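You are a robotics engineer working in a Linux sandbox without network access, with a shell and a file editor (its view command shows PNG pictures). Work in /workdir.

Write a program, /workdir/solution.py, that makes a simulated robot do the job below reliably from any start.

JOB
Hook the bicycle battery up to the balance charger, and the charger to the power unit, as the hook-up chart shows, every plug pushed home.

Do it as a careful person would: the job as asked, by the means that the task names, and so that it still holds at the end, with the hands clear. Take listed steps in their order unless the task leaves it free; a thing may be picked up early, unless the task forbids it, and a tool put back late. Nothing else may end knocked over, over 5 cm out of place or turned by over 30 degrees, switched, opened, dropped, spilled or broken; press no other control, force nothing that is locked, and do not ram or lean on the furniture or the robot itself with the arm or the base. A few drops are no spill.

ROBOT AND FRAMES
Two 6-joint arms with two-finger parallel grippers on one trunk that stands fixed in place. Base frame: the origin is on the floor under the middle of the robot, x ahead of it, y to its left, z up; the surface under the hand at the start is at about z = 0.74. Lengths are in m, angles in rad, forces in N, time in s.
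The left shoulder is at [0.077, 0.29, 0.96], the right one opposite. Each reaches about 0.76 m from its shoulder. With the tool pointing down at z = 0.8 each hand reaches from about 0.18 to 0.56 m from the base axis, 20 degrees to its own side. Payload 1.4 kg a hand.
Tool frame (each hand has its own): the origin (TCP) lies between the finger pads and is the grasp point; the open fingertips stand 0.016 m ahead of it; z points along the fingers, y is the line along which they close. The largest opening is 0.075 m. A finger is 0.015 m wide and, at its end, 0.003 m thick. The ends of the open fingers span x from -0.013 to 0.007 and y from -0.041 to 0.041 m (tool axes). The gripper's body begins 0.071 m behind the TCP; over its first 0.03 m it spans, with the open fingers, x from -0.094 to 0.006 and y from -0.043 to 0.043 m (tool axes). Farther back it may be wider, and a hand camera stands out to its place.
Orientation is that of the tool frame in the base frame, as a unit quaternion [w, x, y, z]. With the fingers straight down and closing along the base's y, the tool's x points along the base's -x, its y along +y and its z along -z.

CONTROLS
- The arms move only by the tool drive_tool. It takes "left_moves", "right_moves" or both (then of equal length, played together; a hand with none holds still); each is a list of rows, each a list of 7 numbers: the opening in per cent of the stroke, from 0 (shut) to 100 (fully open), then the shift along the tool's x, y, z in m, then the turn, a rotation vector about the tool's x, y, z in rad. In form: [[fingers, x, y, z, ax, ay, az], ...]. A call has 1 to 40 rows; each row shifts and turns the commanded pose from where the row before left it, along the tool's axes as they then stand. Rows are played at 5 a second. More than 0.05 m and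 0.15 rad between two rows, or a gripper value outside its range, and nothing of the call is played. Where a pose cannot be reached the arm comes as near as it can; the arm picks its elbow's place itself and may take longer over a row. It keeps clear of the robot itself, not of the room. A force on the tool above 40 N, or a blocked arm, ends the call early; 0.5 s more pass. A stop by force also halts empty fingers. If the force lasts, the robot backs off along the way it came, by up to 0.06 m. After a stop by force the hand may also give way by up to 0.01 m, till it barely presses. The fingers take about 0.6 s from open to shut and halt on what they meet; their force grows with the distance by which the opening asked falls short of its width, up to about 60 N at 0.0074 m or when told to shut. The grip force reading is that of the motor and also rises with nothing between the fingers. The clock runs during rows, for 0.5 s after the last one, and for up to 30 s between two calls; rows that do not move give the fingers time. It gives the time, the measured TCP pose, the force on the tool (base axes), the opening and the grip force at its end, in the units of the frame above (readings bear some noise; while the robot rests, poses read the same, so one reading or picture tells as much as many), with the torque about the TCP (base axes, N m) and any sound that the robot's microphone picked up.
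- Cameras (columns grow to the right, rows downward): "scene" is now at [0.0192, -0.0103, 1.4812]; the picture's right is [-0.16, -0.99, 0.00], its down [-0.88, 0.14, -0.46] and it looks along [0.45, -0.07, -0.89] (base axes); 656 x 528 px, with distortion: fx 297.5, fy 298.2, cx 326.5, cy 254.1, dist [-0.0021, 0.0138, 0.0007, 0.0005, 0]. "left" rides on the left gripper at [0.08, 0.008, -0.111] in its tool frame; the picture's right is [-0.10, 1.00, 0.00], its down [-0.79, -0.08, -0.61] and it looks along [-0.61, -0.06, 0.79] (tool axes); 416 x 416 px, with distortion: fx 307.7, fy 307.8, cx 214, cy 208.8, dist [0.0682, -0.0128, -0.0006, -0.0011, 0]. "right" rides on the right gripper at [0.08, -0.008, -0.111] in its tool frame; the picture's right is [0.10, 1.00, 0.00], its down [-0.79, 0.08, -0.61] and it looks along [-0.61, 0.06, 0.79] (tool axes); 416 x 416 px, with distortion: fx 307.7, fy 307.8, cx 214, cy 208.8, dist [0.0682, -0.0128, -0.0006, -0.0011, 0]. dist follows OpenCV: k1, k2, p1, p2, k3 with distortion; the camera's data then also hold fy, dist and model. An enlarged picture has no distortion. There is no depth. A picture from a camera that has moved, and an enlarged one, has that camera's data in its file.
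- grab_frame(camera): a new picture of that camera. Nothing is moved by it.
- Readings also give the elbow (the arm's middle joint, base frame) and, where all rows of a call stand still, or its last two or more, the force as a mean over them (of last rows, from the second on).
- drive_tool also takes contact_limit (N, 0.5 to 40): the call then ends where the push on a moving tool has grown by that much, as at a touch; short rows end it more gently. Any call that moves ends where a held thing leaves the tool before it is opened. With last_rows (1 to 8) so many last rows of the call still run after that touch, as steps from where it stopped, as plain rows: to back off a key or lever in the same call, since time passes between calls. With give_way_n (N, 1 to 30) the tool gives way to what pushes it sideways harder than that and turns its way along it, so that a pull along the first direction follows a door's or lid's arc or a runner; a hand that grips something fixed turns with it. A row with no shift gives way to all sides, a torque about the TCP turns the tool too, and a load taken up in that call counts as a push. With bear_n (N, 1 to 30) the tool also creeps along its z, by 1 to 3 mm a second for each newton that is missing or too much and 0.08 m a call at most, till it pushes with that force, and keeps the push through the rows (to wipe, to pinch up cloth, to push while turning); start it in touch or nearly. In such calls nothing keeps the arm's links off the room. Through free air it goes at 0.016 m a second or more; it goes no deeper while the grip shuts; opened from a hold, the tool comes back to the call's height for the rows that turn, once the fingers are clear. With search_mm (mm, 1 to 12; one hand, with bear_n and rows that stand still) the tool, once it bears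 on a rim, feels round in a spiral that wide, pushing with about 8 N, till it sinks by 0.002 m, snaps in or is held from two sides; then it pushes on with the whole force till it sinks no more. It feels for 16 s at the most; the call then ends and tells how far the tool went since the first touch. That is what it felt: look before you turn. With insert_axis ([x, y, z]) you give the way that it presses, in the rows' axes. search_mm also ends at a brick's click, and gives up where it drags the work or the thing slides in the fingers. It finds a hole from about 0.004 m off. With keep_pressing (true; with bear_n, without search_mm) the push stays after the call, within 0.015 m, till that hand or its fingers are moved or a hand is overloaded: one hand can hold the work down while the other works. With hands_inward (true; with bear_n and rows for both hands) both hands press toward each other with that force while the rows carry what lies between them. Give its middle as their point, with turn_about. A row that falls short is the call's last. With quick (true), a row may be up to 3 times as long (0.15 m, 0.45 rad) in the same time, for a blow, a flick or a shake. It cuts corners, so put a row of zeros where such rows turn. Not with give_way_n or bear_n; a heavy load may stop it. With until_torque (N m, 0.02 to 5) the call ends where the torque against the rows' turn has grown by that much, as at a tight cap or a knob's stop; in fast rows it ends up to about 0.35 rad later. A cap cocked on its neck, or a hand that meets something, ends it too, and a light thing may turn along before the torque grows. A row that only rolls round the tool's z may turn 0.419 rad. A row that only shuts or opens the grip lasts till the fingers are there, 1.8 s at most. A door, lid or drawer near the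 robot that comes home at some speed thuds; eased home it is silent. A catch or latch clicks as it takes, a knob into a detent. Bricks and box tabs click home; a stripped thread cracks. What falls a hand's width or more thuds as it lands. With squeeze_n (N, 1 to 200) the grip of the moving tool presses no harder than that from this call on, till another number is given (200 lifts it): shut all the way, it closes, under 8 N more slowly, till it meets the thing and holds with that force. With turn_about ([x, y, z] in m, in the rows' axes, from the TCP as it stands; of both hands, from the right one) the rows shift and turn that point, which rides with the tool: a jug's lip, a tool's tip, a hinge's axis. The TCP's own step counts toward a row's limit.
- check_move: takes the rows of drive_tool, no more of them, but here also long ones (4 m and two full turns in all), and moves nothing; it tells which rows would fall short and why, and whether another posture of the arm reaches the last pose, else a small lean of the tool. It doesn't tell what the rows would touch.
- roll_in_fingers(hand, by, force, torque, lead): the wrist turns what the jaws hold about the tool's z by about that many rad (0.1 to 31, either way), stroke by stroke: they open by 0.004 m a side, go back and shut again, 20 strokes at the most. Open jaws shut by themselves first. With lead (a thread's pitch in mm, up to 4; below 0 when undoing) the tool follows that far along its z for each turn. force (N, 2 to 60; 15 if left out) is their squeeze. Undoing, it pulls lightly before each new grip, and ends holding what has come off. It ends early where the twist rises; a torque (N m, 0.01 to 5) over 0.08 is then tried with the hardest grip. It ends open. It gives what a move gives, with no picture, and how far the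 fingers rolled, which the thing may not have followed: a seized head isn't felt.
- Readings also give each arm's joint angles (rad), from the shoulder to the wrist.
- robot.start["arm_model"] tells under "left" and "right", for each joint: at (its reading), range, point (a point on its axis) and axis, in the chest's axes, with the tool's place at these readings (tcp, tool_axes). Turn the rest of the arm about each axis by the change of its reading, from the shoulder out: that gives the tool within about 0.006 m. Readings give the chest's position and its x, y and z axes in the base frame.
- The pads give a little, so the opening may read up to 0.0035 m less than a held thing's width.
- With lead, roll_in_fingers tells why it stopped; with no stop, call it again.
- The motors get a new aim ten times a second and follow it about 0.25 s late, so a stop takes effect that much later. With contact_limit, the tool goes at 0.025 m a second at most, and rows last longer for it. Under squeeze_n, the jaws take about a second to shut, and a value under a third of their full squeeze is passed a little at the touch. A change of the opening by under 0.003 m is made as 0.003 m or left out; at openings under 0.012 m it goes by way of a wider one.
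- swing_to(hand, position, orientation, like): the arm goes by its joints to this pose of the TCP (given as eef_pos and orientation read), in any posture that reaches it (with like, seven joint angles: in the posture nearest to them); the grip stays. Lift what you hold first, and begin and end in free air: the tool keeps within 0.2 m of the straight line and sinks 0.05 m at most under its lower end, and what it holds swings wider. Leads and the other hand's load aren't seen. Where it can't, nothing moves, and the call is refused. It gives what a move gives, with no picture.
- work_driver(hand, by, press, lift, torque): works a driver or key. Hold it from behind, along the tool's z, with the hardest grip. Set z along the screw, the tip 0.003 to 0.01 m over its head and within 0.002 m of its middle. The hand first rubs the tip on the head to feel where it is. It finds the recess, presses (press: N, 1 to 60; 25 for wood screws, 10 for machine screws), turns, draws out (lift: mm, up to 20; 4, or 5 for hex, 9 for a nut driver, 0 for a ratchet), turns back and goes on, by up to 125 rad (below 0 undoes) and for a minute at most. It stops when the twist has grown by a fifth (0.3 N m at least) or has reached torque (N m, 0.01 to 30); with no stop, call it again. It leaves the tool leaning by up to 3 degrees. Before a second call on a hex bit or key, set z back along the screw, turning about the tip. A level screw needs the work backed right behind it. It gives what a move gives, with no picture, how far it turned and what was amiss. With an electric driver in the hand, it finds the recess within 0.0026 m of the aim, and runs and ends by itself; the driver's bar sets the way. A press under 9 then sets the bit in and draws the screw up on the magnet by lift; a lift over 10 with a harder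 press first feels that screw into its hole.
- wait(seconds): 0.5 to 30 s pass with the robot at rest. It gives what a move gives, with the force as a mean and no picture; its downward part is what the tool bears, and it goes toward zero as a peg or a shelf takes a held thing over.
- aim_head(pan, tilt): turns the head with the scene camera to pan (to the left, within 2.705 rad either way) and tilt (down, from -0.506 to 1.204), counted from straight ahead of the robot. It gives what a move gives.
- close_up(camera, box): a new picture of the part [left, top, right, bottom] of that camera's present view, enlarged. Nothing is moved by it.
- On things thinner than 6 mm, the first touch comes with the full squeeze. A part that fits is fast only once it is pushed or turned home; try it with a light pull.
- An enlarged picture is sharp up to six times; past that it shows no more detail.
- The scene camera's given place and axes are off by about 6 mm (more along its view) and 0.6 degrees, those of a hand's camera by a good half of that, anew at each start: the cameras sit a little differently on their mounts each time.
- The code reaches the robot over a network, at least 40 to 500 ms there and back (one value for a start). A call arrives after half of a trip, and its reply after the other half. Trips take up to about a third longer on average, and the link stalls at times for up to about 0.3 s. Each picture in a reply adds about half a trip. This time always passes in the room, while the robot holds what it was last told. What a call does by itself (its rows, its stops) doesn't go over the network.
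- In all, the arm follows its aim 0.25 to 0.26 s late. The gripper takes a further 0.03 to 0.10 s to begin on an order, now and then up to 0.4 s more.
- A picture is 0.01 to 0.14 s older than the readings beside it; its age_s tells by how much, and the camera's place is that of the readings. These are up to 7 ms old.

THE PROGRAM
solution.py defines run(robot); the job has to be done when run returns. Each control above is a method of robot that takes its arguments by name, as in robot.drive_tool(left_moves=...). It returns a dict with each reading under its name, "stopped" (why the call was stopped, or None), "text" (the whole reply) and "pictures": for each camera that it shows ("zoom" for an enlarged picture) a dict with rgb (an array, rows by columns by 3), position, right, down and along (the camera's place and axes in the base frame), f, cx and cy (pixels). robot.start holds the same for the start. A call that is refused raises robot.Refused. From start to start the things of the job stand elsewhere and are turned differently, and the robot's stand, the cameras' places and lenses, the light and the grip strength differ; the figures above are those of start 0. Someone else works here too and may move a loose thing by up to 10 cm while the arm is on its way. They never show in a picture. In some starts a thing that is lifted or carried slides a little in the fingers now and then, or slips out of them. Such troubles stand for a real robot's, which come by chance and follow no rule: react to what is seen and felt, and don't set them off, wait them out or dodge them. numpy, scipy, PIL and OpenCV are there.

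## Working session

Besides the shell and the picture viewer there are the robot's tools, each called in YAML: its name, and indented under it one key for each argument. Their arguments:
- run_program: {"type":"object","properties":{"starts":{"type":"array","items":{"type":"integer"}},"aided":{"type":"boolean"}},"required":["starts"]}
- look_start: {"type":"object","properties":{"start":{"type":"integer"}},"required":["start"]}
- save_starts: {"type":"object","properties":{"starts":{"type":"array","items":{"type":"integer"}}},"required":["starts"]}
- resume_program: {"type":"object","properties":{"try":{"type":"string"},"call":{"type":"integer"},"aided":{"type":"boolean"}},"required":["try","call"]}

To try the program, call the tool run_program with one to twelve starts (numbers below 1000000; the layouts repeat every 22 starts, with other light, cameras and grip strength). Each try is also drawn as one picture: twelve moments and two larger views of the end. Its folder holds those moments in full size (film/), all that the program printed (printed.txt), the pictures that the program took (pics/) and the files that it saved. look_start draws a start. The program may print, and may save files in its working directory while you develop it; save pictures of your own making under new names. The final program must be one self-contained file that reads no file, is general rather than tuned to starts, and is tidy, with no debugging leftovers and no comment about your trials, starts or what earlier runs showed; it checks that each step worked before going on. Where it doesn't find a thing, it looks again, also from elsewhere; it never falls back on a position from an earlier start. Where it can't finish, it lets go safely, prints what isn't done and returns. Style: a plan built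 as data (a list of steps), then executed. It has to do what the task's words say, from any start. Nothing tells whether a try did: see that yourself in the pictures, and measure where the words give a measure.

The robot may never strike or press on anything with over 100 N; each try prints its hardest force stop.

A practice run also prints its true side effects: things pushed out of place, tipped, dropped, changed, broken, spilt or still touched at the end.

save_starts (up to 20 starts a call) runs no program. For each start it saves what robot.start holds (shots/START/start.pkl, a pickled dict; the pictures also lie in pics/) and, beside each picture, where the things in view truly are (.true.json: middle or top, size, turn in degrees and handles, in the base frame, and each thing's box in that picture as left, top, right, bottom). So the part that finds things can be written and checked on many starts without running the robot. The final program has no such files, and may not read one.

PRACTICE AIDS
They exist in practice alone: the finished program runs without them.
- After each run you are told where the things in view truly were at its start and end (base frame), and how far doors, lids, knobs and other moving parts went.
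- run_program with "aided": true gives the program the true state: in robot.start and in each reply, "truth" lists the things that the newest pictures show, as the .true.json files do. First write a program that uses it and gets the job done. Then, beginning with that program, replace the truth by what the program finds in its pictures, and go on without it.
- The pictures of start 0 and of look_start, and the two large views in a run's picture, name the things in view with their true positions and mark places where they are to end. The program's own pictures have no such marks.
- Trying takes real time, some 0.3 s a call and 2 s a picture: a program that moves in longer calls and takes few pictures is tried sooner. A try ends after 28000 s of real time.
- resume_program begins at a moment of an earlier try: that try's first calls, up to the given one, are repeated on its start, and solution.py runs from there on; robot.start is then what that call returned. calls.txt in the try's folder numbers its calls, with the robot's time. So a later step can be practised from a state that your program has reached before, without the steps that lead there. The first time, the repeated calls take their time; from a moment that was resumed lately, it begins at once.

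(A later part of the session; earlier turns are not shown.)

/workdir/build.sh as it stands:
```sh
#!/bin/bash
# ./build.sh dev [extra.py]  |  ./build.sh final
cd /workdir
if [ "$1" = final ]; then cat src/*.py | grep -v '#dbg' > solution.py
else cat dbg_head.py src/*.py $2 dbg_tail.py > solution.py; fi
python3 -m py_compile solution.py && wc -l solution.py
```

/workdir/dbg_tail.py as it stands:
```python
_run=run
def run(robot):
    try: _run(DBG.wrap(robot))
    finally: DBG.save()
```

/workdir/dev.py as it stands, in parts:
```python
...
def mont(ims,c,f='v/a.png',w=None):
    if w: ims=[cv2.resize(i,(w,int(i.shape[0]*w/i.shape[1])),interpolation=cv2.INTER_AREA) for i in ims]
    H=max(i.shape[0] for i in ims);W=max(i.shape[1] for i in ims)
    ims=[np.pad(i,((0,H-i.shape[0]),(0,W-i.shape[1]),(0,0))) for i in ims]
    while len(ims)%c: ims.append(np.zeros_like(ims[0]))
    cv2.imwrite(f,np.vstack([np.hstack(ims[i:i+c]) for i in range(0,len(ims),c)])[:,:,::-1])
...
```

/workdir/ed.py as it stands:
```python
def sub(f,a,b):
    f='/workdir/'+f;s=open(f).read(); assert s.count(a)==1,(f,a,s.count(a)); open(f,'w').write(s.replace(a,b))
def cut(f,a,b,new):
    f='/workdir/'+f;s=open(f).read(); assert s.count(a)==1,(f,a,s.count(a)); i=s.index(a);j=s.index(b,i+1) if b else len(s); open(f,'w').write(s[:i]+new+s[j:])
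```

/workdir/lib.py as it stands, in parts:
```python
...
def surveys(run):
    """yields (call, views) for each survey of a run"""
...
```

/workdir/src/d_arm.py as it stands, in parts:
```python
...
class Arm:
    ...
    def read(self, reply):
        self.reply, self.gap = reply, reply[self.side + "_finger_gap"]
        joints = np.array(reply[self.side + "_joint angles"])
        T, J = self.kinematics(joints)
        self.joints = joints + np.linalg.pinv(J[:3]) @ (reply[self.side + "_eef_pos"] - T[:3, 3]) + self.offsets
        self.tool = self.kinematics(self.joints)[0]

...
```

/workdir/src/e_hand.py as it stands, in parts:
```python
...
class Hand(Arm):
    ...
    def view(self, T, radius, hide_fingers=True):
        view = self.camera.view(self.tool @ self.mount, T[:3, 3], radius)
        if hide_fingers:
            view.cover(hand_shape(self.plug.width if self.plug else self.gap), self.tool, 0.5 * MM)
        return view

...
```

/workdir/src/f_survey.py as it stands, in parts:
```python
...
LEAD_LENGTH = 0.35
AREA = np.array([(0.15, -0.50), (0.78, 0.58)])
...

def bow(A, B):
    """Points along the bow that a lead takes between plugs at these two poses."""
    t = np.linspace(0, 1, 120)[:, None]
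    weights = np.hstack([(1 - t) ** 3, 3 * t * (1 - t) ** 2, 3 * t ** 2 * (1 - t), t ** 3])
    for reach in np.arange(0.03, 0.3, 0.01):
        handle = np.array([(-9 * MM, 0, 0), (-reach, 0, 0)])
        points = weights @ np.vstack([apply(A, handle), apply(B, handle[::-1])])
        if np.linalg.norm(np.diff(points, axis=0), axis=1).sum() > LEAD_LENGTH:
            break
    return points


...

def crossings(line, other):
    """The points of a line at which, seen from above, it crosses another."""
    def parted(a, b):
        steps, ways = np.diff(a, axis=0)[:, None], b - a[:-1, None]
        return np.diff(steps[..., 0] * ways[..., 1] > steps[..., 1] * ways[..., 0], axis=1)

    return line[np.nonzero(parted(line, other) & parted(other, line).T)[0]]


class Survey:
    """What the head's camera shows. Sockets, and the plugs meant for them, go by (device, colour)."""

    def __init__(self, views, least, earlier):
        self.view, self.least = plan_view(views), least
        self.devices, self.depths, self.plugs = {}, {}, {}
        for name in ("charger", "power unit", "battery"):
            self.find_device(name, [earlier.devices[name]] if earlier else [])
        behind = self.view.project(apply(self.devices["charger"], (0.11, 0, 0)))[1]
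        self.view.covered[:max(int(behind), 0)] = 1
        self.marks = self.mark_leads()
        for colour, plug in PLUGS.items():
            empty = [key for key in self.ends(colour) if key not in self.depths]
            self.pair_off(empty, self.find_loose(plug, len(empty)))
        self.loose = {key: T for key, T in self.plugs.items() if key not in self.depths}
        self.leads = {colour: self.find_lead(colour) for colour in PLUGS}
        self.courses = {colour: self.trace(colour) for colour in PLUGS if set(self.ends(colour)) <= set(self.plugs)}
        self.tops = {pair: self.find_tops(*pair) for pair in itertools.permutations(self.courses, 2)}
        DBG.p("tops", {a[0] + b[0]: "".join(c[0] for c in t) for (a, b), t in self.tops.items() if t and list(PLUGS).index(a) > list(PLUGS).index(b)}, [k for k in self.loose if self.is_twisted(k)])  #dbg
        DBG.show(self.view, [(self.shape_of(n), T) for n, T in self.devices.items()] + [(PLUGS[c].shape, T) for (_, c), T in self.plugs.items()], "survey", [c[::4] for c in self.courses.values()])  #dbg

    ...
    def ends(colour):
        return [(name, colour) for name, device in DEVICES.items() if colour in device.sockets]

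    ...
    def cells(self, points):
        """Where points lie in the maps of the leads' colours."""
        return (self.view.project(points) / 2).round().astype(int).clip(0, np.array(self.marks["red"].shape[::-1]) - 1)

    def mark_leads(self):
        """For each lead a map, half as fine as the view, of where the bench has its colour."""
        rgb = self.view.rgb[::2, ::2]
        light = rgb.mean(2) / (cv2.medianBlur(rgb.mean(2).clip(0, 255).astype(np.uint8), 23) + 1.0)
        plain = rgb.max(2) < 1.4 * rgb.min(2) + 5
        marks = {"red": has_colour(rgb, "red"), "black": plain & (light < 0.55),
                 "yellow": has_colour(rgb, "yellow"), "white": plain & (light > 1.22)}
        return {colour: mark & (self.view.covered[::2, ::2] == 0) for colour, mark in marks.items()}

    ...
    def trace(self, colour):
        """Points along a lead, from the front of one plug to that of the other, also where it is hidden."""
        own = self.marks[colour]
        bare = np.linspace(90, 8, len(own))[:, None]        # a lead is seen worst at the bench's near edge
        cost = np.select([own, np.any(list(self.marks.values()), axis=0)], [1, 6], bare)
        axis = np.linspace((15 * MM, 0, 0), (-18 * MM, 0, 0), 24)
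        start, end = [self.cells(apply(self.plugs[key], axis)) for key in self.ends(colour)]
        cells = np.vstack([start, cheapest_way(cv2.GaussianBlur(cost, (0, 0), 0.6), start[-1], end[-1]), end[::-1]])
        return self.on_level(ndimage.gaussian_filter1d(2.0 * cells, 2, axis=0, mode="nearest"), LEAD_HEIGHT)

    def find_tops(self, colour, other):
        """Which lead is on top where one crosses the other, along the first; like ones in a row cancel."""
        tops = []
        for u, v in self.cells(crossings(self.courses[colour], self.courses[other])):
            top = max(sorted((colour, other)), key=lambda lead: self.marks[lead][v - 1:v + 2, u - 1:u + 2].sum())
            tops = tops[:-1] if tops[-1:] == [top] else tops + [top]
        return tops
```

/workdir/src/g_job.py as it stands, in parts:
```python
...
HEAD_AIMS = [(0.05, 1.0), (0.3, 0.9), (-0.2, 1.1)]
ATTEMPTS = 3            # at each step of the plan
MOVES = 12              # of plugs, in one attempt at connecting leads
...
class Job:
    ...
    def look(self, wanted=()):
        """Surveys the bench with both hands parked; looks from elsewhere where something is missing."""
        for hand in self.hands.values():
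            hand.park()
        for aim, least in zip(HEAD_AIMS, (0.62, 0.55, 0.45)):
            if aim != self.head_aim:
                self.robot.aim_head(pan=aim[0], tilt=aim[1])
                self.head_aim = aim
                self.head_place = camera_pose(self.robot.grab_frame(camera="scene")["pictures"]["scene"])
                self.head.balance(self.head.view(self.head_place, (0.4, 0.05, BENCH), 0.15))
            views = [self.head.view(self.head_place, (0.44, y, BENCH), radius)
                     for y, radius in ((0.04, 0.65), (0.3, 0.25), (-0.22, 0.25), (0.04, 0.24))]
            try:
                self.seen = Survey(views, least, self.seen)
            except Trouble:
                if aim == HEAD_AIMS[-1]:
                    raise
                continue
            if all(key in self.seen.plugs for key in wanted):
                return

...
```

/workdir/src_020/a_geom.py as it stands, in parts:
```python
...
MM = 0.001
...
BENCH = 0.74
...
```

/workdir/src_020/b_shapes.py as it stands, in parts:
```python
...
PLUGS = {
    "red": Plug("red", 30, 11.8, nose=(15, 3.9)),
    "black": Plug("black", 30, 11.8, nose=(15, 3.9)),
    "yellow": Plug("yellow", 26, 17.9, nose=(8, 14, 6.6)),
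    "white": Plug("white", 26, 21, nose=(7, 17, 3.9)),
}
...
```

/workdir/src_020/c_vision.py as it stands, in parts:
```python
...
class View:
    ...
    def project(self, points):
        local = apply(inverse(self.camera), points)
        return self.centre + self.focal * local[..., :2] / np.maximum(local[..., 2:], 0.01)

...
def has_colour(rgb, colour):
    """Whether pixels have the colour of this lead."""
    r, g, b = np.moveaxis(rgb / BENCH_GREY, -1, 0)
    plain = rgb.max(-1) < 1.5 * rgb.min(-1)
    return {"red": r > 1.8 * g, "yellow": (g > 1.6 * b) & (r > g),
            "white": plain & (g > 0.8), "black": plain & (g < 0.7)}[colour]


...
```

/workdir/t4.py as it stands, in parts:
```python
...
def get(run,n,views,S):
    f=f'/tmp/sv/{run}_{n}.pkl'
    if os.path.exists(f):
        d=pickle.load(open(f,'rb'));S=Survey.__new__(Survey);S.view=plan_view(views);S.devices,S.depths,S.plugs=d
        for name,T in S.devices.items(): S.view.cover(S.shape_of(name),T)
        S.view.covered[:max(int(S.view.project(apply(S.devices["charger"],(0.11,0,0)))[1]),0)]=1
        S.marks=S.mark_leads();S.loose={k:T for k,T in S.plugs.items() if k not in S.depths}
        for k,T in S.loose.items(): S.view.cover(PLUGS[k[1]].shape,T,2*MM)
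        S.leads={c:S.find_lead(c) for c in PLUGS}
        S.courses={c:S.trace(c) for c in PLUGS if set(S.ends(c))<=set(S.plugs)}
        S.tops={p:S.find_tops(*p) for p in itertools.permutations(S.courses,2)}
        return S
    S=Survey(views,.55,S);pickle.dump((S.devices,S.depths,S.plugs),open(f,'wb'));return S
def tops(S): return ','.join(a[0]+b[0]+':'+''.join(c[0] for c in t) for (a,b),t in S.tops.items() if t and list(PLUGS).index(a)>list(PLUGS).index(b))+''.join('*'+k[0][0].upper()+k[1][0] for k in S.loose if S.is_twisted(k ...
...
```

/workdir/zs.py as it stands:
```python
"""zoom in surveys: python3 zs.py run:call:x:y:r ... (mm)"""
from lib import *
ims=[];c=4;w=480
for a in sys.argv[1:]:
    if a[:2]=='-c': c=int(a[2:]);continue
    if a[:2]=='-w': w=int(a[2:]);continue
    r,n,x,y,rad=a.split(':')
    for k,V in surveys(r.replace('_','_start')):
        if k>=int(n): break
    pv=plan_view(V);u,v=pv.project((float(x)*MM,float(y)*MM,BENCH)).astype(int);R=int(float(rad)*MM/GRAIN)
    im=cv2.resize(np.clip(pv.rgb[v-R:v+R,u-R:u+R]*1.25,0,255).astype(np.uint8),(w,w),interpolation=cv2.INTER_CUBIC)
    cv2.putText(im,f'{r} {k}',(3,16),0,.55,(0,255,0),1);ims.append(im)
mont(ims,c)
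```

View /workdir/v/a.png

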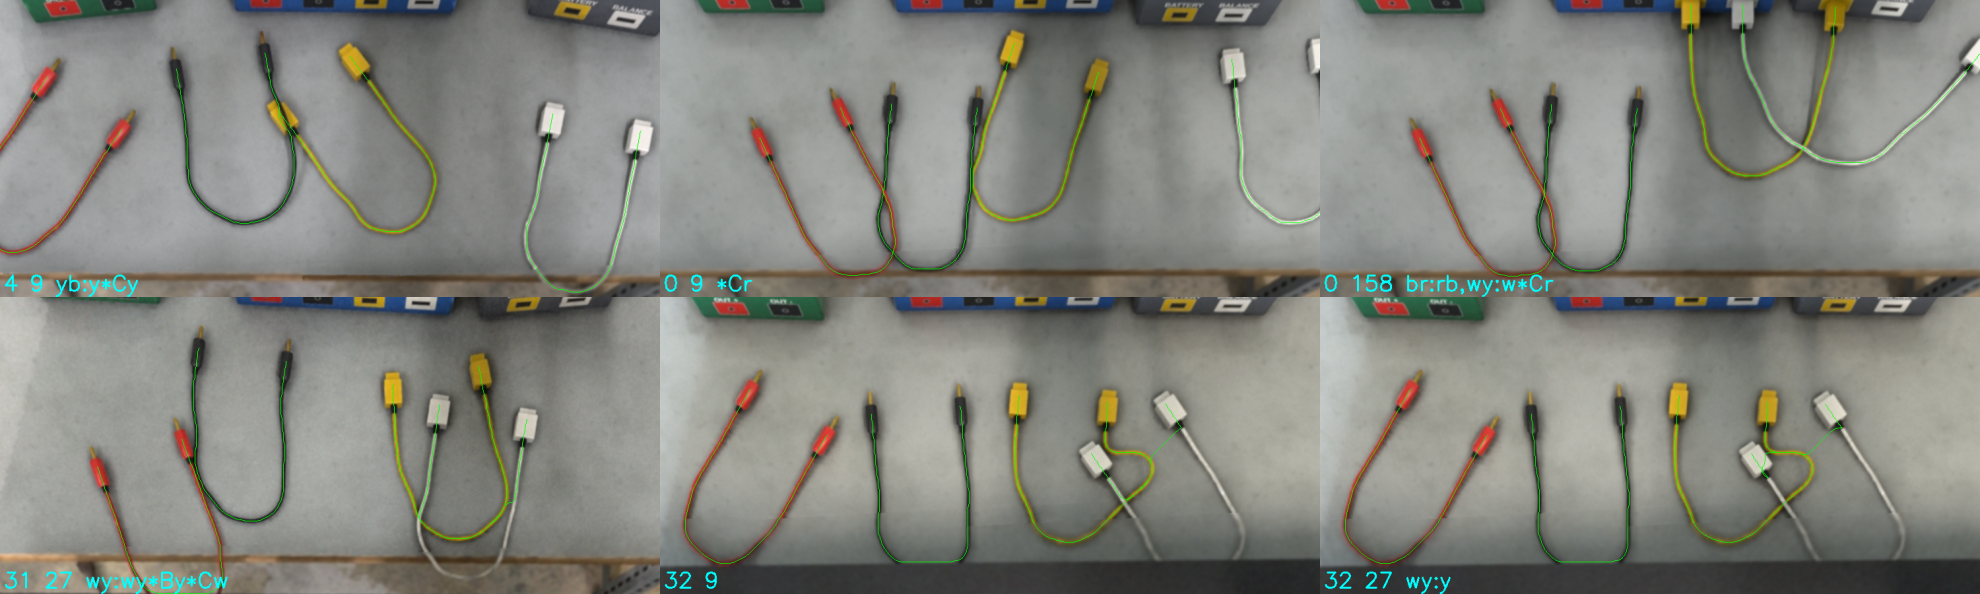

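```bash
cd /workdir; cat > t5.py <<'E'
from t4 import *
for arg in sys.argv[1:]:
    run,_,calls=arg.partition(':');run=run.replace('_','_start');S=None
    for n,views in surveys(run):
        if str(n) not in calls.split(','): continue
        S=get(run,n,views,S)
        print(run,n,{c:round(np.linalg.norm(np.diff(p,axis=0),axis=1).sum(),3) for c,p in S.courses.items()})
        for a,b in itertools.combinations(S.courses,2):
            X=crossings(S.courses[a],S.courses[b])
            if len(X): print(a,b,(X[:,:2]*1e3).round(),S.tops[a,b],S.tops[b,a])
E
python3 t5.py 016_4:9 016_0:9,158 020_31:27 020_32:9,27; ls /tmp/sv | wc -l
```

```text
016_start4 9 {'red': np.float64(0.406), 'black': np.float64(0.41), 'yellow': np.float64(0.415), 'white': np.float64(0.413)}
black yellow [[403.  42.]] ['yellow'] ['yellow']
016_start0 9 {'red': np.float64(0.4), 'black': np.float64(0.399), 'yellow': np.float64(0.41), 'white': np.float64(0.411)}
red black [[240.  87.]
 [303.  97.]] ['black', 'red'] []
016_start0 158 {'red': np.float64(0.4), 'black': np.float64(0.4), 'yellow': np.float64(0.427), 'white': np.float64(0.415)}
red black [[238.  88.]
 [301.  96.]] ['black', 'red'] ['red', 'black']
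yellow white [[ 349. -174.]] ['white'] ['white']
020_start31 27 {'red': np.float64(0.381), 'black': np.float64(0.401), 'yellow': np.float64(0.405), 'white': np.float64(0.331)}
yellow white [[ 267.  -54.]
 [ 255.  -66.]
 [ 254.  -67.]
 [ 254.  -67.]
 [ 253.  -69.]
 [ 253.  -69.]
 [ 253.  -70.]
 [ 251.  -73.]
 [ 250.  -74.]
 [ 250.  -74.]
 [ 250.  -76.]
 [ 250.  -76.]
 [ 249.  -77.]
 [ 249.  -77.]
 [ 248.  -78.]
 [ 248.  -78.]
 [ 248.  -80.]
 [ 248.  -80.]
 [ 247.  -81.]
 [ 247.  -81.]
 [ 247.  -83.]
 [ 247.  -83.]
 [ 247.  -84.]
 [ 247.  -84.]
 [ 247.  -85.]
 [ 247.  -85.]
 [ 247.  -87.]
 [ 247.  -87.]
 [ 247.  -88.]
 [ 247.  -88.]
 [ 247.  -89.]
 [ 247.  -89.]
 [ 247.  -91.]
 [ 247.  -91.]
 [ 247.  -92.]
 [ 247.  -94.]
 [ 247.  -95.]
 [ 247.  -95.]
 [ 247.  -96.]
 [ 247.  -96.]
 [ 247.  -98.]
 [ 247.  -98.]
 [ 247.  -99.]
 [ 247.  -99.]
 [ 247. -101.]
 [ 247. -101.]
 [ 247. -102.]
 [ 247. -102.]
 [ 247. -103.]
 [ 247. -103.]
 [ 247. -105.]
 [ 247. -105.]
 [ 247. -106.]
 [ 247. -106.]
 [ 248. -107.]
 [ 248. -107.]
 [ 248. -109.]
 [ 248. -109.]
 [ 249. -110.]
 [ 249. -110.]
 [ 249. -112.]
 [ 249. -112.]
 [ 250. -113.]
 [ 250. -113.]
 [ 251. -114.]
 [ 251. -114.]
 [ 251. -116.]
 [ 251. -116.]
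 [ 252. -117.]
 [ 252. -117.]
 [ 253. -119.]
 [ 276. -141.]] ['white', 'yellow'] ['white', 'yellow']
020_start32 9 {'red': np.float64(0.4), 'black': np.float64(0.392), 'yellow': np.float64(0.408), 'white': np.float64(0.192)}
yellow white [[ 283. -191.]
 [ 284. -191.]
 [ 284. -191.]
 [ 285. -191.]] [] []
020_start32 27 {'red': np.float64(0.4), 'black': np.float64(0.393), 'yellow': np.float64(0.409), 'white': np.float64(0.18)}
yellow white [[ 305. -161.]] ['yellow'] ['yellow']
274
```

```bash
cd /workdir; python3 zs.py 016_4:9:403:42:30 016_0:9:240:87:30 016_0:158:240:87:30 016_0:9:303:97:30 020_31:27:230:-100:80 020_32:9:230:-200:80 -c4; ls runs | grep -E "start(0|22)$"
```

```text
003_start0
004_start0
005_start0
006_start0
007_start0
008_start0
009_start0
012_start0
015_start0
016_start0
```

View /workdir/v/a.png

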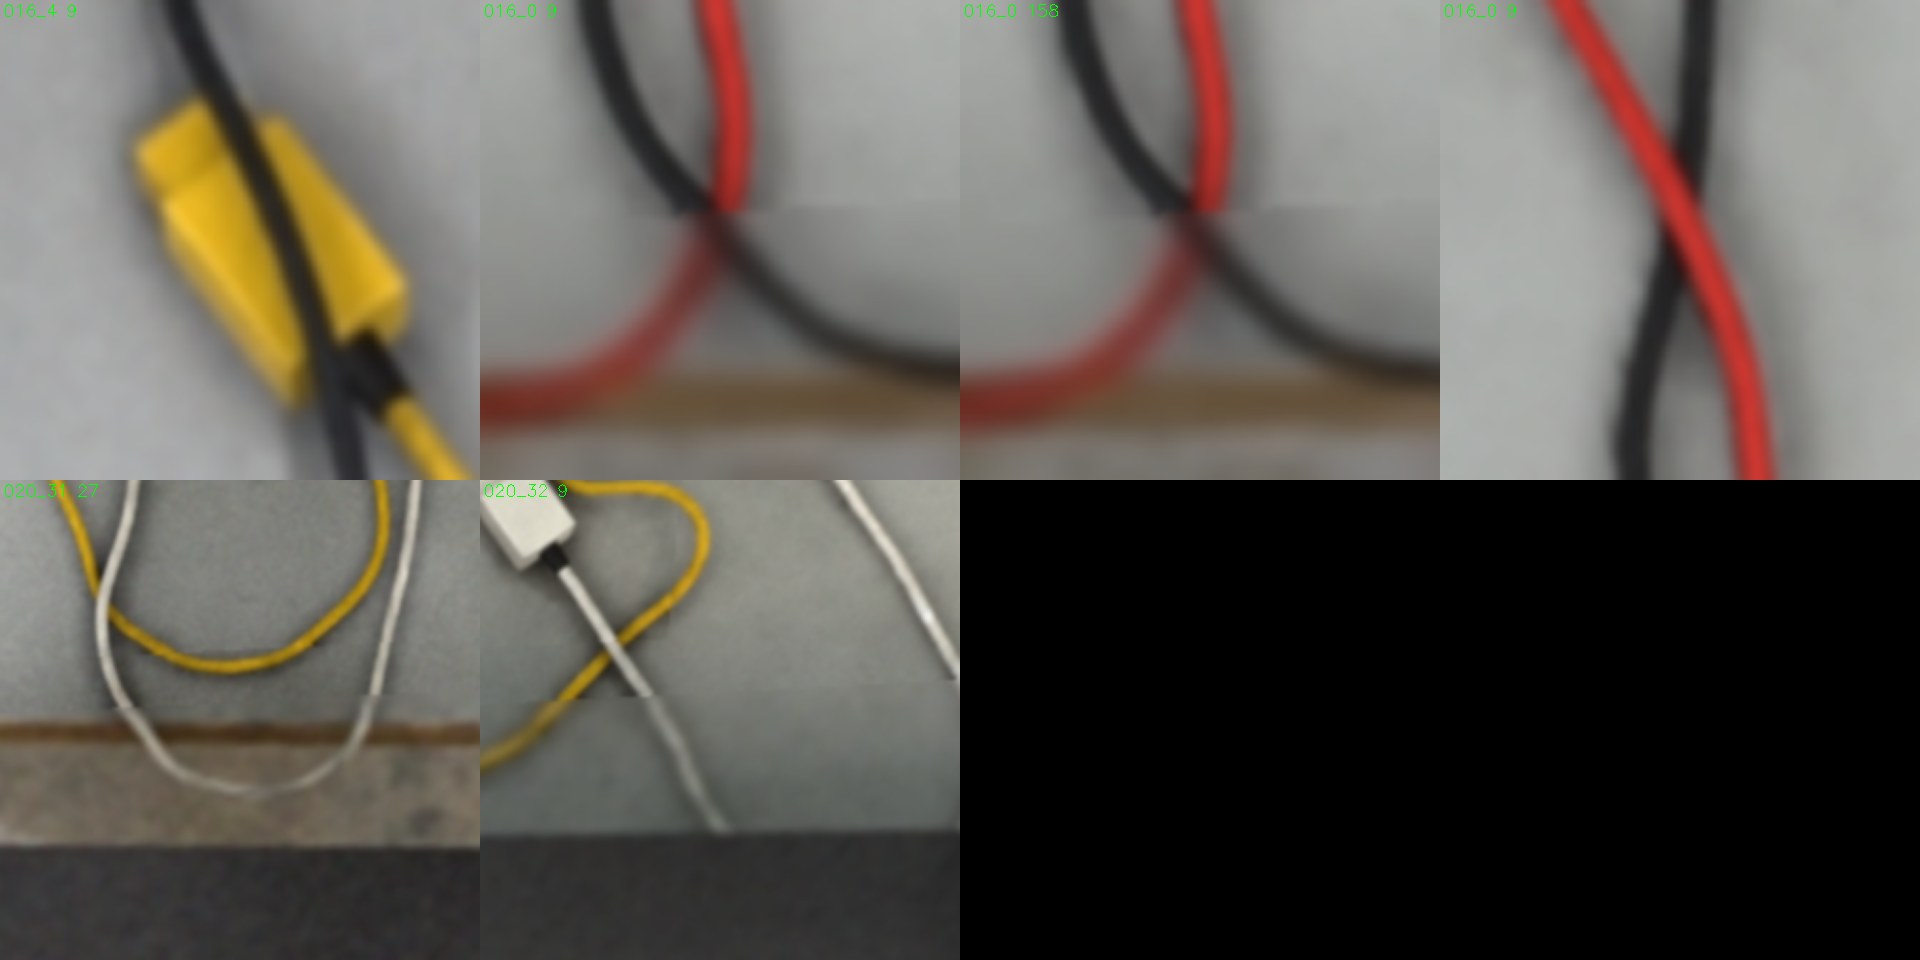

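```bash
cd /workdir; cat > /tmp/e.py <<'E'
from ed import *
f='src/f_survey.py'
cut(f,'def crossings(line, other):','class Survey:','''def crossings(line, other):
    """The pairs of steps at which, seen from above, two lines cross."""
    def parted(a, b):
        steps, ways = np.diff(a, axis=0)[:, None], b - a[:-1, None]
        return np.diff(steps[..., 0] * ways[..., 1] > steps[..., 1] * ways[..., 0], axis=1)

    return np.argwhere(parted(line, other) & parted(other, line).T)


''')
sub(f,'''        if np.linalg.norm(np.diff(points, axis=0), axis=1).sum() > LEAD_LENGTH:''','''        if length_of(points) > LEAD_LENGTH:''')
sub(f,'''def bow(A, B):''','''def length_of(line):
    return np.linalg.norm(np.diff(line, axis=0), axis=1).sum()


def bow(A, B):''')
sub(f,'''        self.courses = {colour: self.trace(colour) for colour in PLUGS if set(self.ends(colour)) <= set(self.plugs)}
''','''        courses = {colour: self.trace(colour) for colour in PLUGS if set(self.ends(colour)) <= set(self.plugs)}
        self.courses = {colour: course for colour, course in courses.items() if length_of(course) > LEAD_LENGTH}
''')
sub(f,'''        bare = np.linspace(90, 8, len(own))[:, None]        # a lead is seen worst at the bench's near edge
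        cost = np.select([own, np.any(list(self.marks.values()), axis=0)], [1, 6], bare)
''','''        ahead = np.linspace(*AREA[::-1, :1], len(own))
        bare = np.interp(ahead, (0.19, 0.33), (2, 60))      # next to the trunk a lead may be out of sight
        cost = np.select([own, np.any(list(self.marks.values()), axis=0)], [1, np.minimum(bare, 10)], bare)
''')
s=open(f).read();i=s.index('        tops = []\n')
s=s[:i]+'''        def unbroken(lead, step):
            u, v = self.cells(self.courses[lead][max(step - 3, 0):step + 5]).T
            return self.marks[lead][v, u].mean(), lead

        tops = []
        for i, j in crossings(self.courses[colour], self.courses[other]):
            top = max(unbroken(colour, i), unbroken(other, j))[1]
            tops = tops[:-1] if tops[-1:] == [top] else tops + [top]
        return tops
'''
open(f,'w').write(s)
sub('src/g_job.py','''            views = [self.head.view(self.head_place, (0.44, y, BENCH), radius)
                     for y, radius in ((0.04, 0.65), (0.3, 0.25), (-0.22, 0.25), (0.04, 0.24))]''','''            views = [self.head.view(self.head_place, (x, y, BENCH), radius) for x, y, radius in BENCH_PARTS]''')
sub('src/g_job.py','''ATTEMPTS = 3 ''','''BENCH_PARTS = [(0.44, 0.04, 0.65), (0.44, 0.3, 0.25), (0.44, -0.22, 0.25), (0.38, 0.02, 0.25)]     # x, y, radius
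ATTEMPTS = 3 ''')
sub('t4.py','''<=set(S.plugs)}
''','''<=set(S.plugs)};S.courses={c:p for c,p in S.courses.items() if length_of(p)>LEAD_LENGTH}
''')
E
cat ed.py; PYTHONPATH=. python3 /tmp/e.py; ./build.sh dev; cat lib.py; ls /tmp/sv | sed 's/_[0-9]*.pkl//' | sort | uniq -c | awk '{printf "%s:%s ",$2,$1}'
```

```text
def sub(f,a,b):
    f='/workdir/'+f;s=open(f).read(); assert s.count(a)==1,(f,a,s.count(a)); open(f,'w').write(s.replace(a,b))
def cut(f,a,b,new):
    f='/workdir/'+f;s=open(f).read(); assert s.count(a)==1,(f,a,s.count(a)); i=s.index(a);j=s.index(b,i+1) if b else len(s); open(f,'w').write(s[:i]+new+s[j:])
1336 solution.py
import glob
for _f in sorted(glob.glob('/workdir/src/*.py')): exec(compile(open(_f).read(),_f,'exec'))
from dev import *
def overlay(v,items,scale=1,txt=''):
    im=bright(v.rgb); im[v.covered>0]=(im[v.covered>0]*.7+(0,0,40)).astype(np.uint8)
    im=cv2.resize(im,None,fx=scale,fy=scale,interpolation=cv2.INTER_CUBIC)
    for shape,T,col in items:
        _,px,n,t=v.outline(shape,T,4)
        for p in px[v.shows(px)]:
            u,w=((p+.5)*scale-.5).round().astype(int); im[w,u]=col
            if scale>1: im[w:w+2,u:u+2]=col
    cv2.putText(im,txt,(3,14),0,.45,(255,255,0),1)
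    return im
def mkview(p,cam=None): return View(p['rgb'],p['f'],(p['cx'],p['cy']),camera_pose(p) if cam is None else cam)
MOUNT={'left':np.array([[-0.0972, -0.7867, -0.6097, 0.0803], [0.9953, -0.0769, -0.0595, 0.0078], [-0.0001, -0.6125, 0.7904, -0.1107], [0.0, 0.0, 0.0, 1.0]]),'right':np.array([[0.0974, -0.7867, -0.6096, 0.0803], [0.9952, 0.0772, 0.0594, -0.0078], [0.0003, -0.6125, 0.7905, -0.1103], [0.0, 0.0, 0.0, 1.0]])}
for _m in MOUNT.values(): _m[:3,:3]=Rot.from_matrix(_m[:3,:3]).as_matrix()
DN={'green power unit':'power unit','blue balance charger':'charger','grey bicycle battery':'battery'}
def true_dev(t): return pose((*t['centre'][:2],.74),(0,0,np.radians(t['yaw']+90)))@pose((-.05,0,0))
def true_plug(t):
    k=PLUGS[t['name'].split()[0]]
    return pose(t['centre'],(0,0,np.radians(t['yaw']+90)))@pose(((k.length-k.nose)/2,0,0))
class _Nil:
    def __getattr__(s,k): return lambda *a,**k:None
DBG=_Nil()
def fake_arm(side,s=0):
    class R: start=pickle.load(open(f'/workdir/shots/{s}/start.pkl','rb'))
    return Arm(R,side)
import json
import functools
@functools.lru_cache
def picmap(run):
    calls=[int(l.split()[0]) for l in open(f'/workdir/runs/{run}/calls.txt') if 'close_up' in l or 'grab_frame' in l]
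    files=sorted([f for f in glob.glob(f'/workdir/runs/{run}/pics/*.png') if '/000_' not in f],key=lambda f:int(f.split('/')[-1].split('_')[0]))
    return dict(zip(calls,files))
def loadpic(run,n):
    f=picmap(run)[n];p=json.load(open(f[:-3]+'json'));p['rgb']=cv2.imread(f)[:,:,::-1];return p
def surveys(run):
    """yields (call, views) for each survey of a run"""
    L=pickle.load(open(f'/workdir/runs/{run}/log.pkl','rb'))
    if run.startswith('007'):
        P=[e[2] for e in L if e[0]=='pic' and e[1]=='scene'];pv=plan_view([mkview(p) for p in P]);u,w=pv.project((.4,.05,.74)).astype(int)
        g=120/np.median(pv.rgb[w-170:w+170,u-210:u+210].reshape(-1,3),0)
        yield 0,[mkview({**p,'rgb':p['rgb']*g}) for p in P];return
    E=[e for e in L if e[0]=='pic' and e[2]['camera']=='scene'];i=0
    while i<len(E):
        if 'box' not in E[i][2]:
            g=120/np.median(mkview(loadpic(run,E[i+1][1])).rgb.reshape(-1,3),0);i+=2;continue
        P=[loadpic(run,e[1]) for e in E[i:i+4]];i+=4
        yield E[i-1][1],[mkview({**p,'rgb':p['rgb']*g}) for p in P]
007_start0:1 007_start1:1 007_start10:1 007_start2:1 007_start3:1 007_start4:1 007_start5:1 007_start6:1 007_start7:1 007_start8:1 007_start9:1 016_start0:11 016_start1:13 016_start2:46 016_start3:12 016_start4:40 016_start7:20 018_start11:1 018_start12:1 018_start13:1 018_start14:1 018_start15:1 018_start16:1 018_start17:1 018_start18:1 018_start19:1 018_start20:1 018_start21:1 019_start34:15 020_start31:11 020_start32:14 020_start33:11 020_start36:14 020_start43:45 
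```

```bash
cd /workdir; (python3 t4.py 007_{0..10}:f 018_{11..21}:f 016_0 016_1 016_3 016_7 019_34 > /tmp/a.out &  python3 t4.py 016_2 016_4 020_31 020_32 020_33 020_36 020_43 > /tmp/b.out; wait); cat /tmp/a.out /tmp/b.out
```

```text
007_start0 0[]
007_start1 0[]
007_start2 0[yb:by*Cb?]
007_start3 0[?]
007_start4 0[yb:b*Cb?]
007_start5 0[br:r]
007_start6 0[br:b,wy:y]
007_start7 0[yb:y*Cy]
007_start8 0[]
007_start9 0[wy:w]
007_start10 0[wy:w]
018_start11 9[]
018_start12 9[yb:by*Cb]
018_start13 9[yb:y*Cy]
018_start14 9[yb:y*Cy]
018_start15 9[yb:y*Cy]
018_start16 9[wy:wy*Cw]
018_start17 9[yb:y*Cy]
018_start18 9[]
018_start19 9[]
018_start20 9[]
018_start21 9[wy:wy*Cw]
016_start0 9[] 27[] 83[] 120[] 158[wy:w] 197[wy:w] 223[br:rb,wy:w*Cr] 262[br:b,wy:w] 308[br:b,wy:w] 356[br:b,wy:w] 418[br:b,wy:w]
016_start1 9[] 25[] 59[] 100[] 123[] 159[wy:w] 198[wy:w] 240[wy:w] 333[wy:w] 355[wy:w] 378[wy:w] 416[br:r,wy:w] 458[br:r,wy:w]
016_start3 9[br:b?] 31[br:b?] 54[br:b?] 121[br:b] 144[br:b,wy:y] 182[br:b,wy:y] 227[br:b,wy:y] 265[br:b,wy:y] 305[br:b,wy:y] 345[br:b,wy:y] 387[br:b,wy:y] 433[br:b,wy:y]
016_start7 9[yb:y*Cy] 29[yb:y*Cy] 52[yb:y*Cy] 75[yb:y*Cy] 98[yb:y*Cy] 151[yb:y*Cy?] 174[?] 213[?] 243[?] 281[?] 321[yb:by,wy:y*Cb] 420[wy:y?] 466[wy:y?] 489[yb:by,wy:y*Cb] 515[yb:by,wy:y*Cb] 555[yb:by,wy:y] 578[br:r,yb:by,wy:y] 619[br:r,yb:by,wy:y] 642[br:r,yb:by,wy:y] 678[br:r,yb:by,wy:y]
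019_start34 9[yb:by*Cb] 25[yb:by*Cb] 68[yb:by*Cb] 110[yb:by,wy:w*Cb] 153[yb:by,wy:w*Cb] 198[yb:y,wy:w] 218[wy:w] 245[wy:w] 291[yb:by,wy:w*Cb] 411[yb:by,wy:w*Cb] 455[yb:by,wy:w] 500[yb:by,wy:w] 522[yb:by,wy:w] 565[br:r,yb:by,wy:w] 610[br:r,yb:by,wy:w]
016_start2 9[yb:by*Cb] 29[yb:by*Cb] 66[yb:by*Cb] 103[yb:by*Cb] 124[yb:by,wy:w*Cb] 160[yb:by,wy:w*Cb] 210[yb:by,wy:w*Cb] 234[yb:by,wy:w*Cb] 269[yb:by,wy:w*Cb] 292[br:r,yb:by,wy:w*Cb] 315[br:r,yb:by,wy:w*Cb] 352[br:r,yb:by,wy:w*Cb] 397[br:r,yb:by,wy:w*Cb] 420[br:r,yb:by,wy:w*Cb] 443[br:r,yb:by,wy:w*Cb] 498[br:r,yb:by,wy:w*Cb] 526[br:r,yb:by,wy:w*Cb] 566[br:r,yb:by,wy:w*Cb] 604[br:r,yb:by,wy:w*Cb] 608[br:r,yb:by,wy:w*Cb] 631[br:r,yb:by,wy:w*Cb] 653[br:r,yb:by,wy:w*Cb] 686[br:r,yb:by,wy:w*Cb] 721[br:r,yb:by,wy:w*Cb] 730[br:r,yb:by,wy:w*Cb] 755[br:r,yb:by,wy:w*Cb] 764[br:r,yb:by,wy:w*Cb] 790[br:r,yb:by,wy:w*Cb] 818[br:r,yb:by,wy:w*Cb] 839[br:r,yb:by,wy:w*Cb] 862[br:r,yb:by,wy:w*Cb] 875[br:r,yb:by,wy:w*Cb] 879[br:r,yb:by,wy:w*Cb] 908[br:r,yb:by,wy:w*Cb] 927[br:r,yb:by,wy:w*Cb] 962[br:r,yb:by,wy:w*Cb] 985[br:r,yb:by,wy:w*Cb] 1007[br:r,yb:by,wy:w*Cb] 1030[br:r,yb:by,wy:w*Cb] 1052[br:r,yb:by,wy:w*Cb] 1071[br:r,yb:by,wy:w*Cb] 1107[br:r,yb:by,wy:w*Cb] 1128[br:r,yb:by,wy:w*Cb] 1149[br:r,yb:by,wy:w*Cb] 1179[br:r,yb:by,wy:w*Cb] 1183[br:r,yb:by,wy:w*Cb]
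016_start4 9[yb:y*Cy] 25[yb:b*Cb] 91[yb:y*Cy] 129[yb:y*Cy] 166[yb:y,wy:y*Cy] 187[yb:b,wy:y*Cb] 226[wy:y?] 271[wy:y] 278[wy:y?] 285[wy:y] 345[wy:y?] 352[wy:y?] 359[wy:y] 403[wy:y?] 410[wy:y?] 417[wy:y?] 446[wy:y] 453[wy:y?] 460[wy:y?] 526[wy:y] 533[wy:y?] 540[wy:y] 552[wy:y?] 559[wy:y?] 566[wy:y] 573[wy:y?] 580[wy:y?] 587[wy:y] 594[wy:y] 601[wy:y?] 608[wy:y] 620[wy:y?] 627[wy:y?] 634[wy:y?] 641[wy:y?] 648[wy:y?] 655[wy:y?] 662[wy:y] 666[wy:y] 670[wy:y]
020_start31 9[wy:w] 27[wy:w] 72[wy:w] 114[wy:w] 156[wy:w] 202[wy:w] 224[br:r,wy:w] 267[br:r,wy:w] 312[br:r,wy:w] 355[br:r,wy:w] 402[br:r,wy:w]
020_start32 9[wy:w] 27[wy:w] 69[wy:w] 92[wy:w] 135[wy:w] 156[wy:w] 199[wy:w] 242[wy:w] 287[wy:w] 305[wy:w] 383[wy:w] 391[wy:w] 399[wy:w] 407[wy:w]
020_start33 9[] 25[] 69[wy:y] 115[wy:y] 161[wy:y] 204[wy:y] 253[wy:y] 298[wy:y] 320[wy:y] 385[br:r,wy:y] 431[br:r,wy:y]
020_start36 9[yb:y*Cy] 25[yb:y*Cy] 69[yb:y*Cy] 114[yb:y*Cy] 136[yb:y*Cy] 157[yb:y*Cy] 178[yb:y*Cy] 222[?] 266[wy:y] 311[wy:y] 357[wy:y] 379[wy:y] 429[br:b,wy:y] 474[br:b,wy:y]
020_start43 9[wy:wy*Cw] 25[wy:wy*Cw] 69[wy:wy*Cw] 112[wy:wy*Cw] 146[wy:ywy*By] 175[?] 182[?] 189[?] 222[?] 229[?] 236[?] 272[wy:ywy*By] 302[wy:ywy*By] 331[wy:ywy*By] 353[wy:ywy*By] 384[wy:ywy*By] 427[?] 436[?] 440[?] 449[?] 458[?] 467[?] 476[?] 485[?] 494[?] 503[?] 512[?] 521[?] 530[?] 539[?] 548[?] 552[?] 561[?] 570[?] 579[?] 588[?] 597[?] 606[?] 615[?] 624[?] 633[?] 642[?] 651[?] 660[?] 664[?]
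```

```bash
cd /workdir; cat > t6.py <<'E'
from t4 import *
ims=[]
for arg in sys.argv[1:]:
    run,n,x,y,r=arg.split(':');run=run.replace('_','_start')
    for k,views in surveys(run):
        if k>=int(n): break
    S=get(run,k,views,None);u,v=S.cells(np.array((float(x)*MM,float(y)*MM,BENCH+.009)));R=int(float(r)/1.4);k=480//(2*R)
    im=np.full((*S.marks['red'].shape,3),128,np.uint8)
    for c,col in dict(red=(255,0,0),yellow=(255,255,0),black=(0,0,0),white=(255,255,255)).items(): im[S.marks[c]]=col
    im=cv2.resize(im[v-R:v+R,u-R:u+R],None,fx=k,fy=k,interpolation=cv2.INTER_NEAREST)
    for c in S.courses.values(): cv2.polylines(im,[((S.view.project(c)/2-(u-R,v-R)+.5)*k).round().astype(np.int32)],False,(0,255,0),1)
    ims+=[cv2.resize(np.clip(S.view.rgb[2*(v-R):2*(v+R),2*(u-R):2*(u+R)]*1.2,0,255).astype(np.uint8),im.shape[:2]),im]
mont(ims,4,w=480)
E
python3 t6.py 016_4:9:403:42:30 016_4:91:403:42:30 016_0:223:240:87:30 016_7:174:420:30:100
```

```text
(no output)
```

View /workdir/v/a.png

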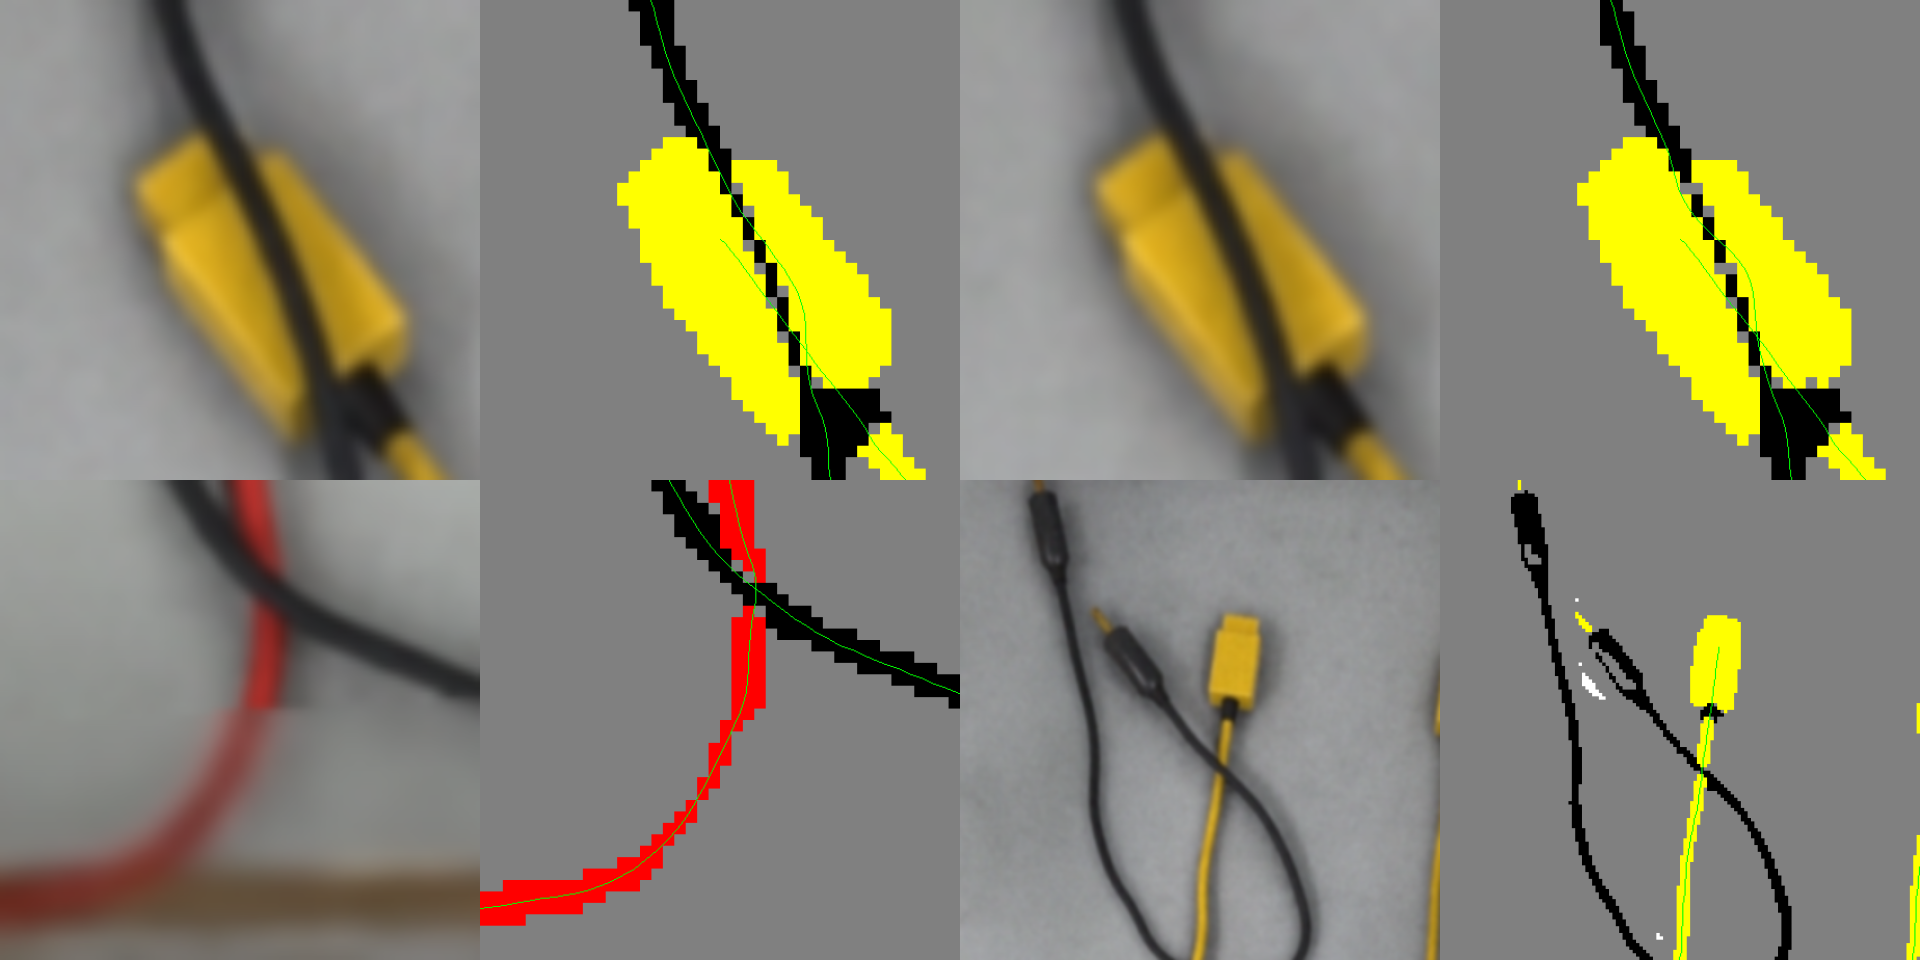

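```bash
cd /workdir; cat > /tmp/e.py <<'E'
from ed import *
f='src/f_survey.py'
cut(f,'        light = rgb.mean(2) / (cv2.medianBlur','        return {colour: mark &','''        bench = cv2.medianBlur(rgb.mean(2).clip(0, 255).astype(np.uint8), 23)
        dark = rgb.max(2) < 0.62 * bench
        marks = {"red": has_colour(rgb, "red") & ~dark, "black": dark, "yellow": has_colour(rgb, "yellow") & ~dark,
                 "white": (rgb.max(2) < 1.4 * rgb.min(2)) & (rgb.mean(2) > 1.23 * bench)}
''')
E
PYTHONPATH=. python3 /tmp/e.py;(python3 t4.py 007_{0..10}:f 018_{11..21}:f 016_0 016_1 016_3 016_7 019_34 > /tmp/a2.out &  python3 t4.py 016_2 016_4 020_31 020_32 020_33 020_36 020_43 > /tmp/b2.out; wait); cat /tmp/a.out /tmp/b.out | tr ' ' '\n' > /tmp/1; cat /tmp/a2.out /tmp/b2.out| tr ' ' '\n' > /tmp/2; diff -U0 -F start /tmp/1 /tmp/2
```

```text
--- /tmp/1	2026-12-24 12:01:47.330423612 +0000
+++ /tmp/2	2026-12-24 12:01:47.332690212 +0000
@@ -46,2 +46,2 @@ 016_start0
-9[]
-27[]
+9[br:rb*Cr]
+27[br:rb*Cr]
@@ -91 +91 @@ 016_start7
-174[?]
+174[yb:by*Cb?]
@@ -97 +97 @@ 016_start7
-466[wy:y?]
+466[yb:by,wy:y*Cb]
@@ -112,2 +112,2 @@ 019_start34
-218[wy:w]
-245[wy:w]
+218[yb:y,wy:w]
+245[yb:by,wy:w*Cb]
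@@ -169 +169 @@ 016_start4
-9[yb:y*Cy]
+9[yb:b*Cb]
@@ -171,3 +171,3 @@ 016_start4
-91[yb:y*Cy]
-129[yb:y*Cy]
-166[yb:y,wy:y*Cy]
+91[yb:b*Cb]
+129[yb:b*Cb]
+166[yb:b,wy:y*Cb]
```

```bash
cd /workdir; ./build.sh dev; rm -rf src_024; cp -r src src_024
```

```text
1336 solution.py
```

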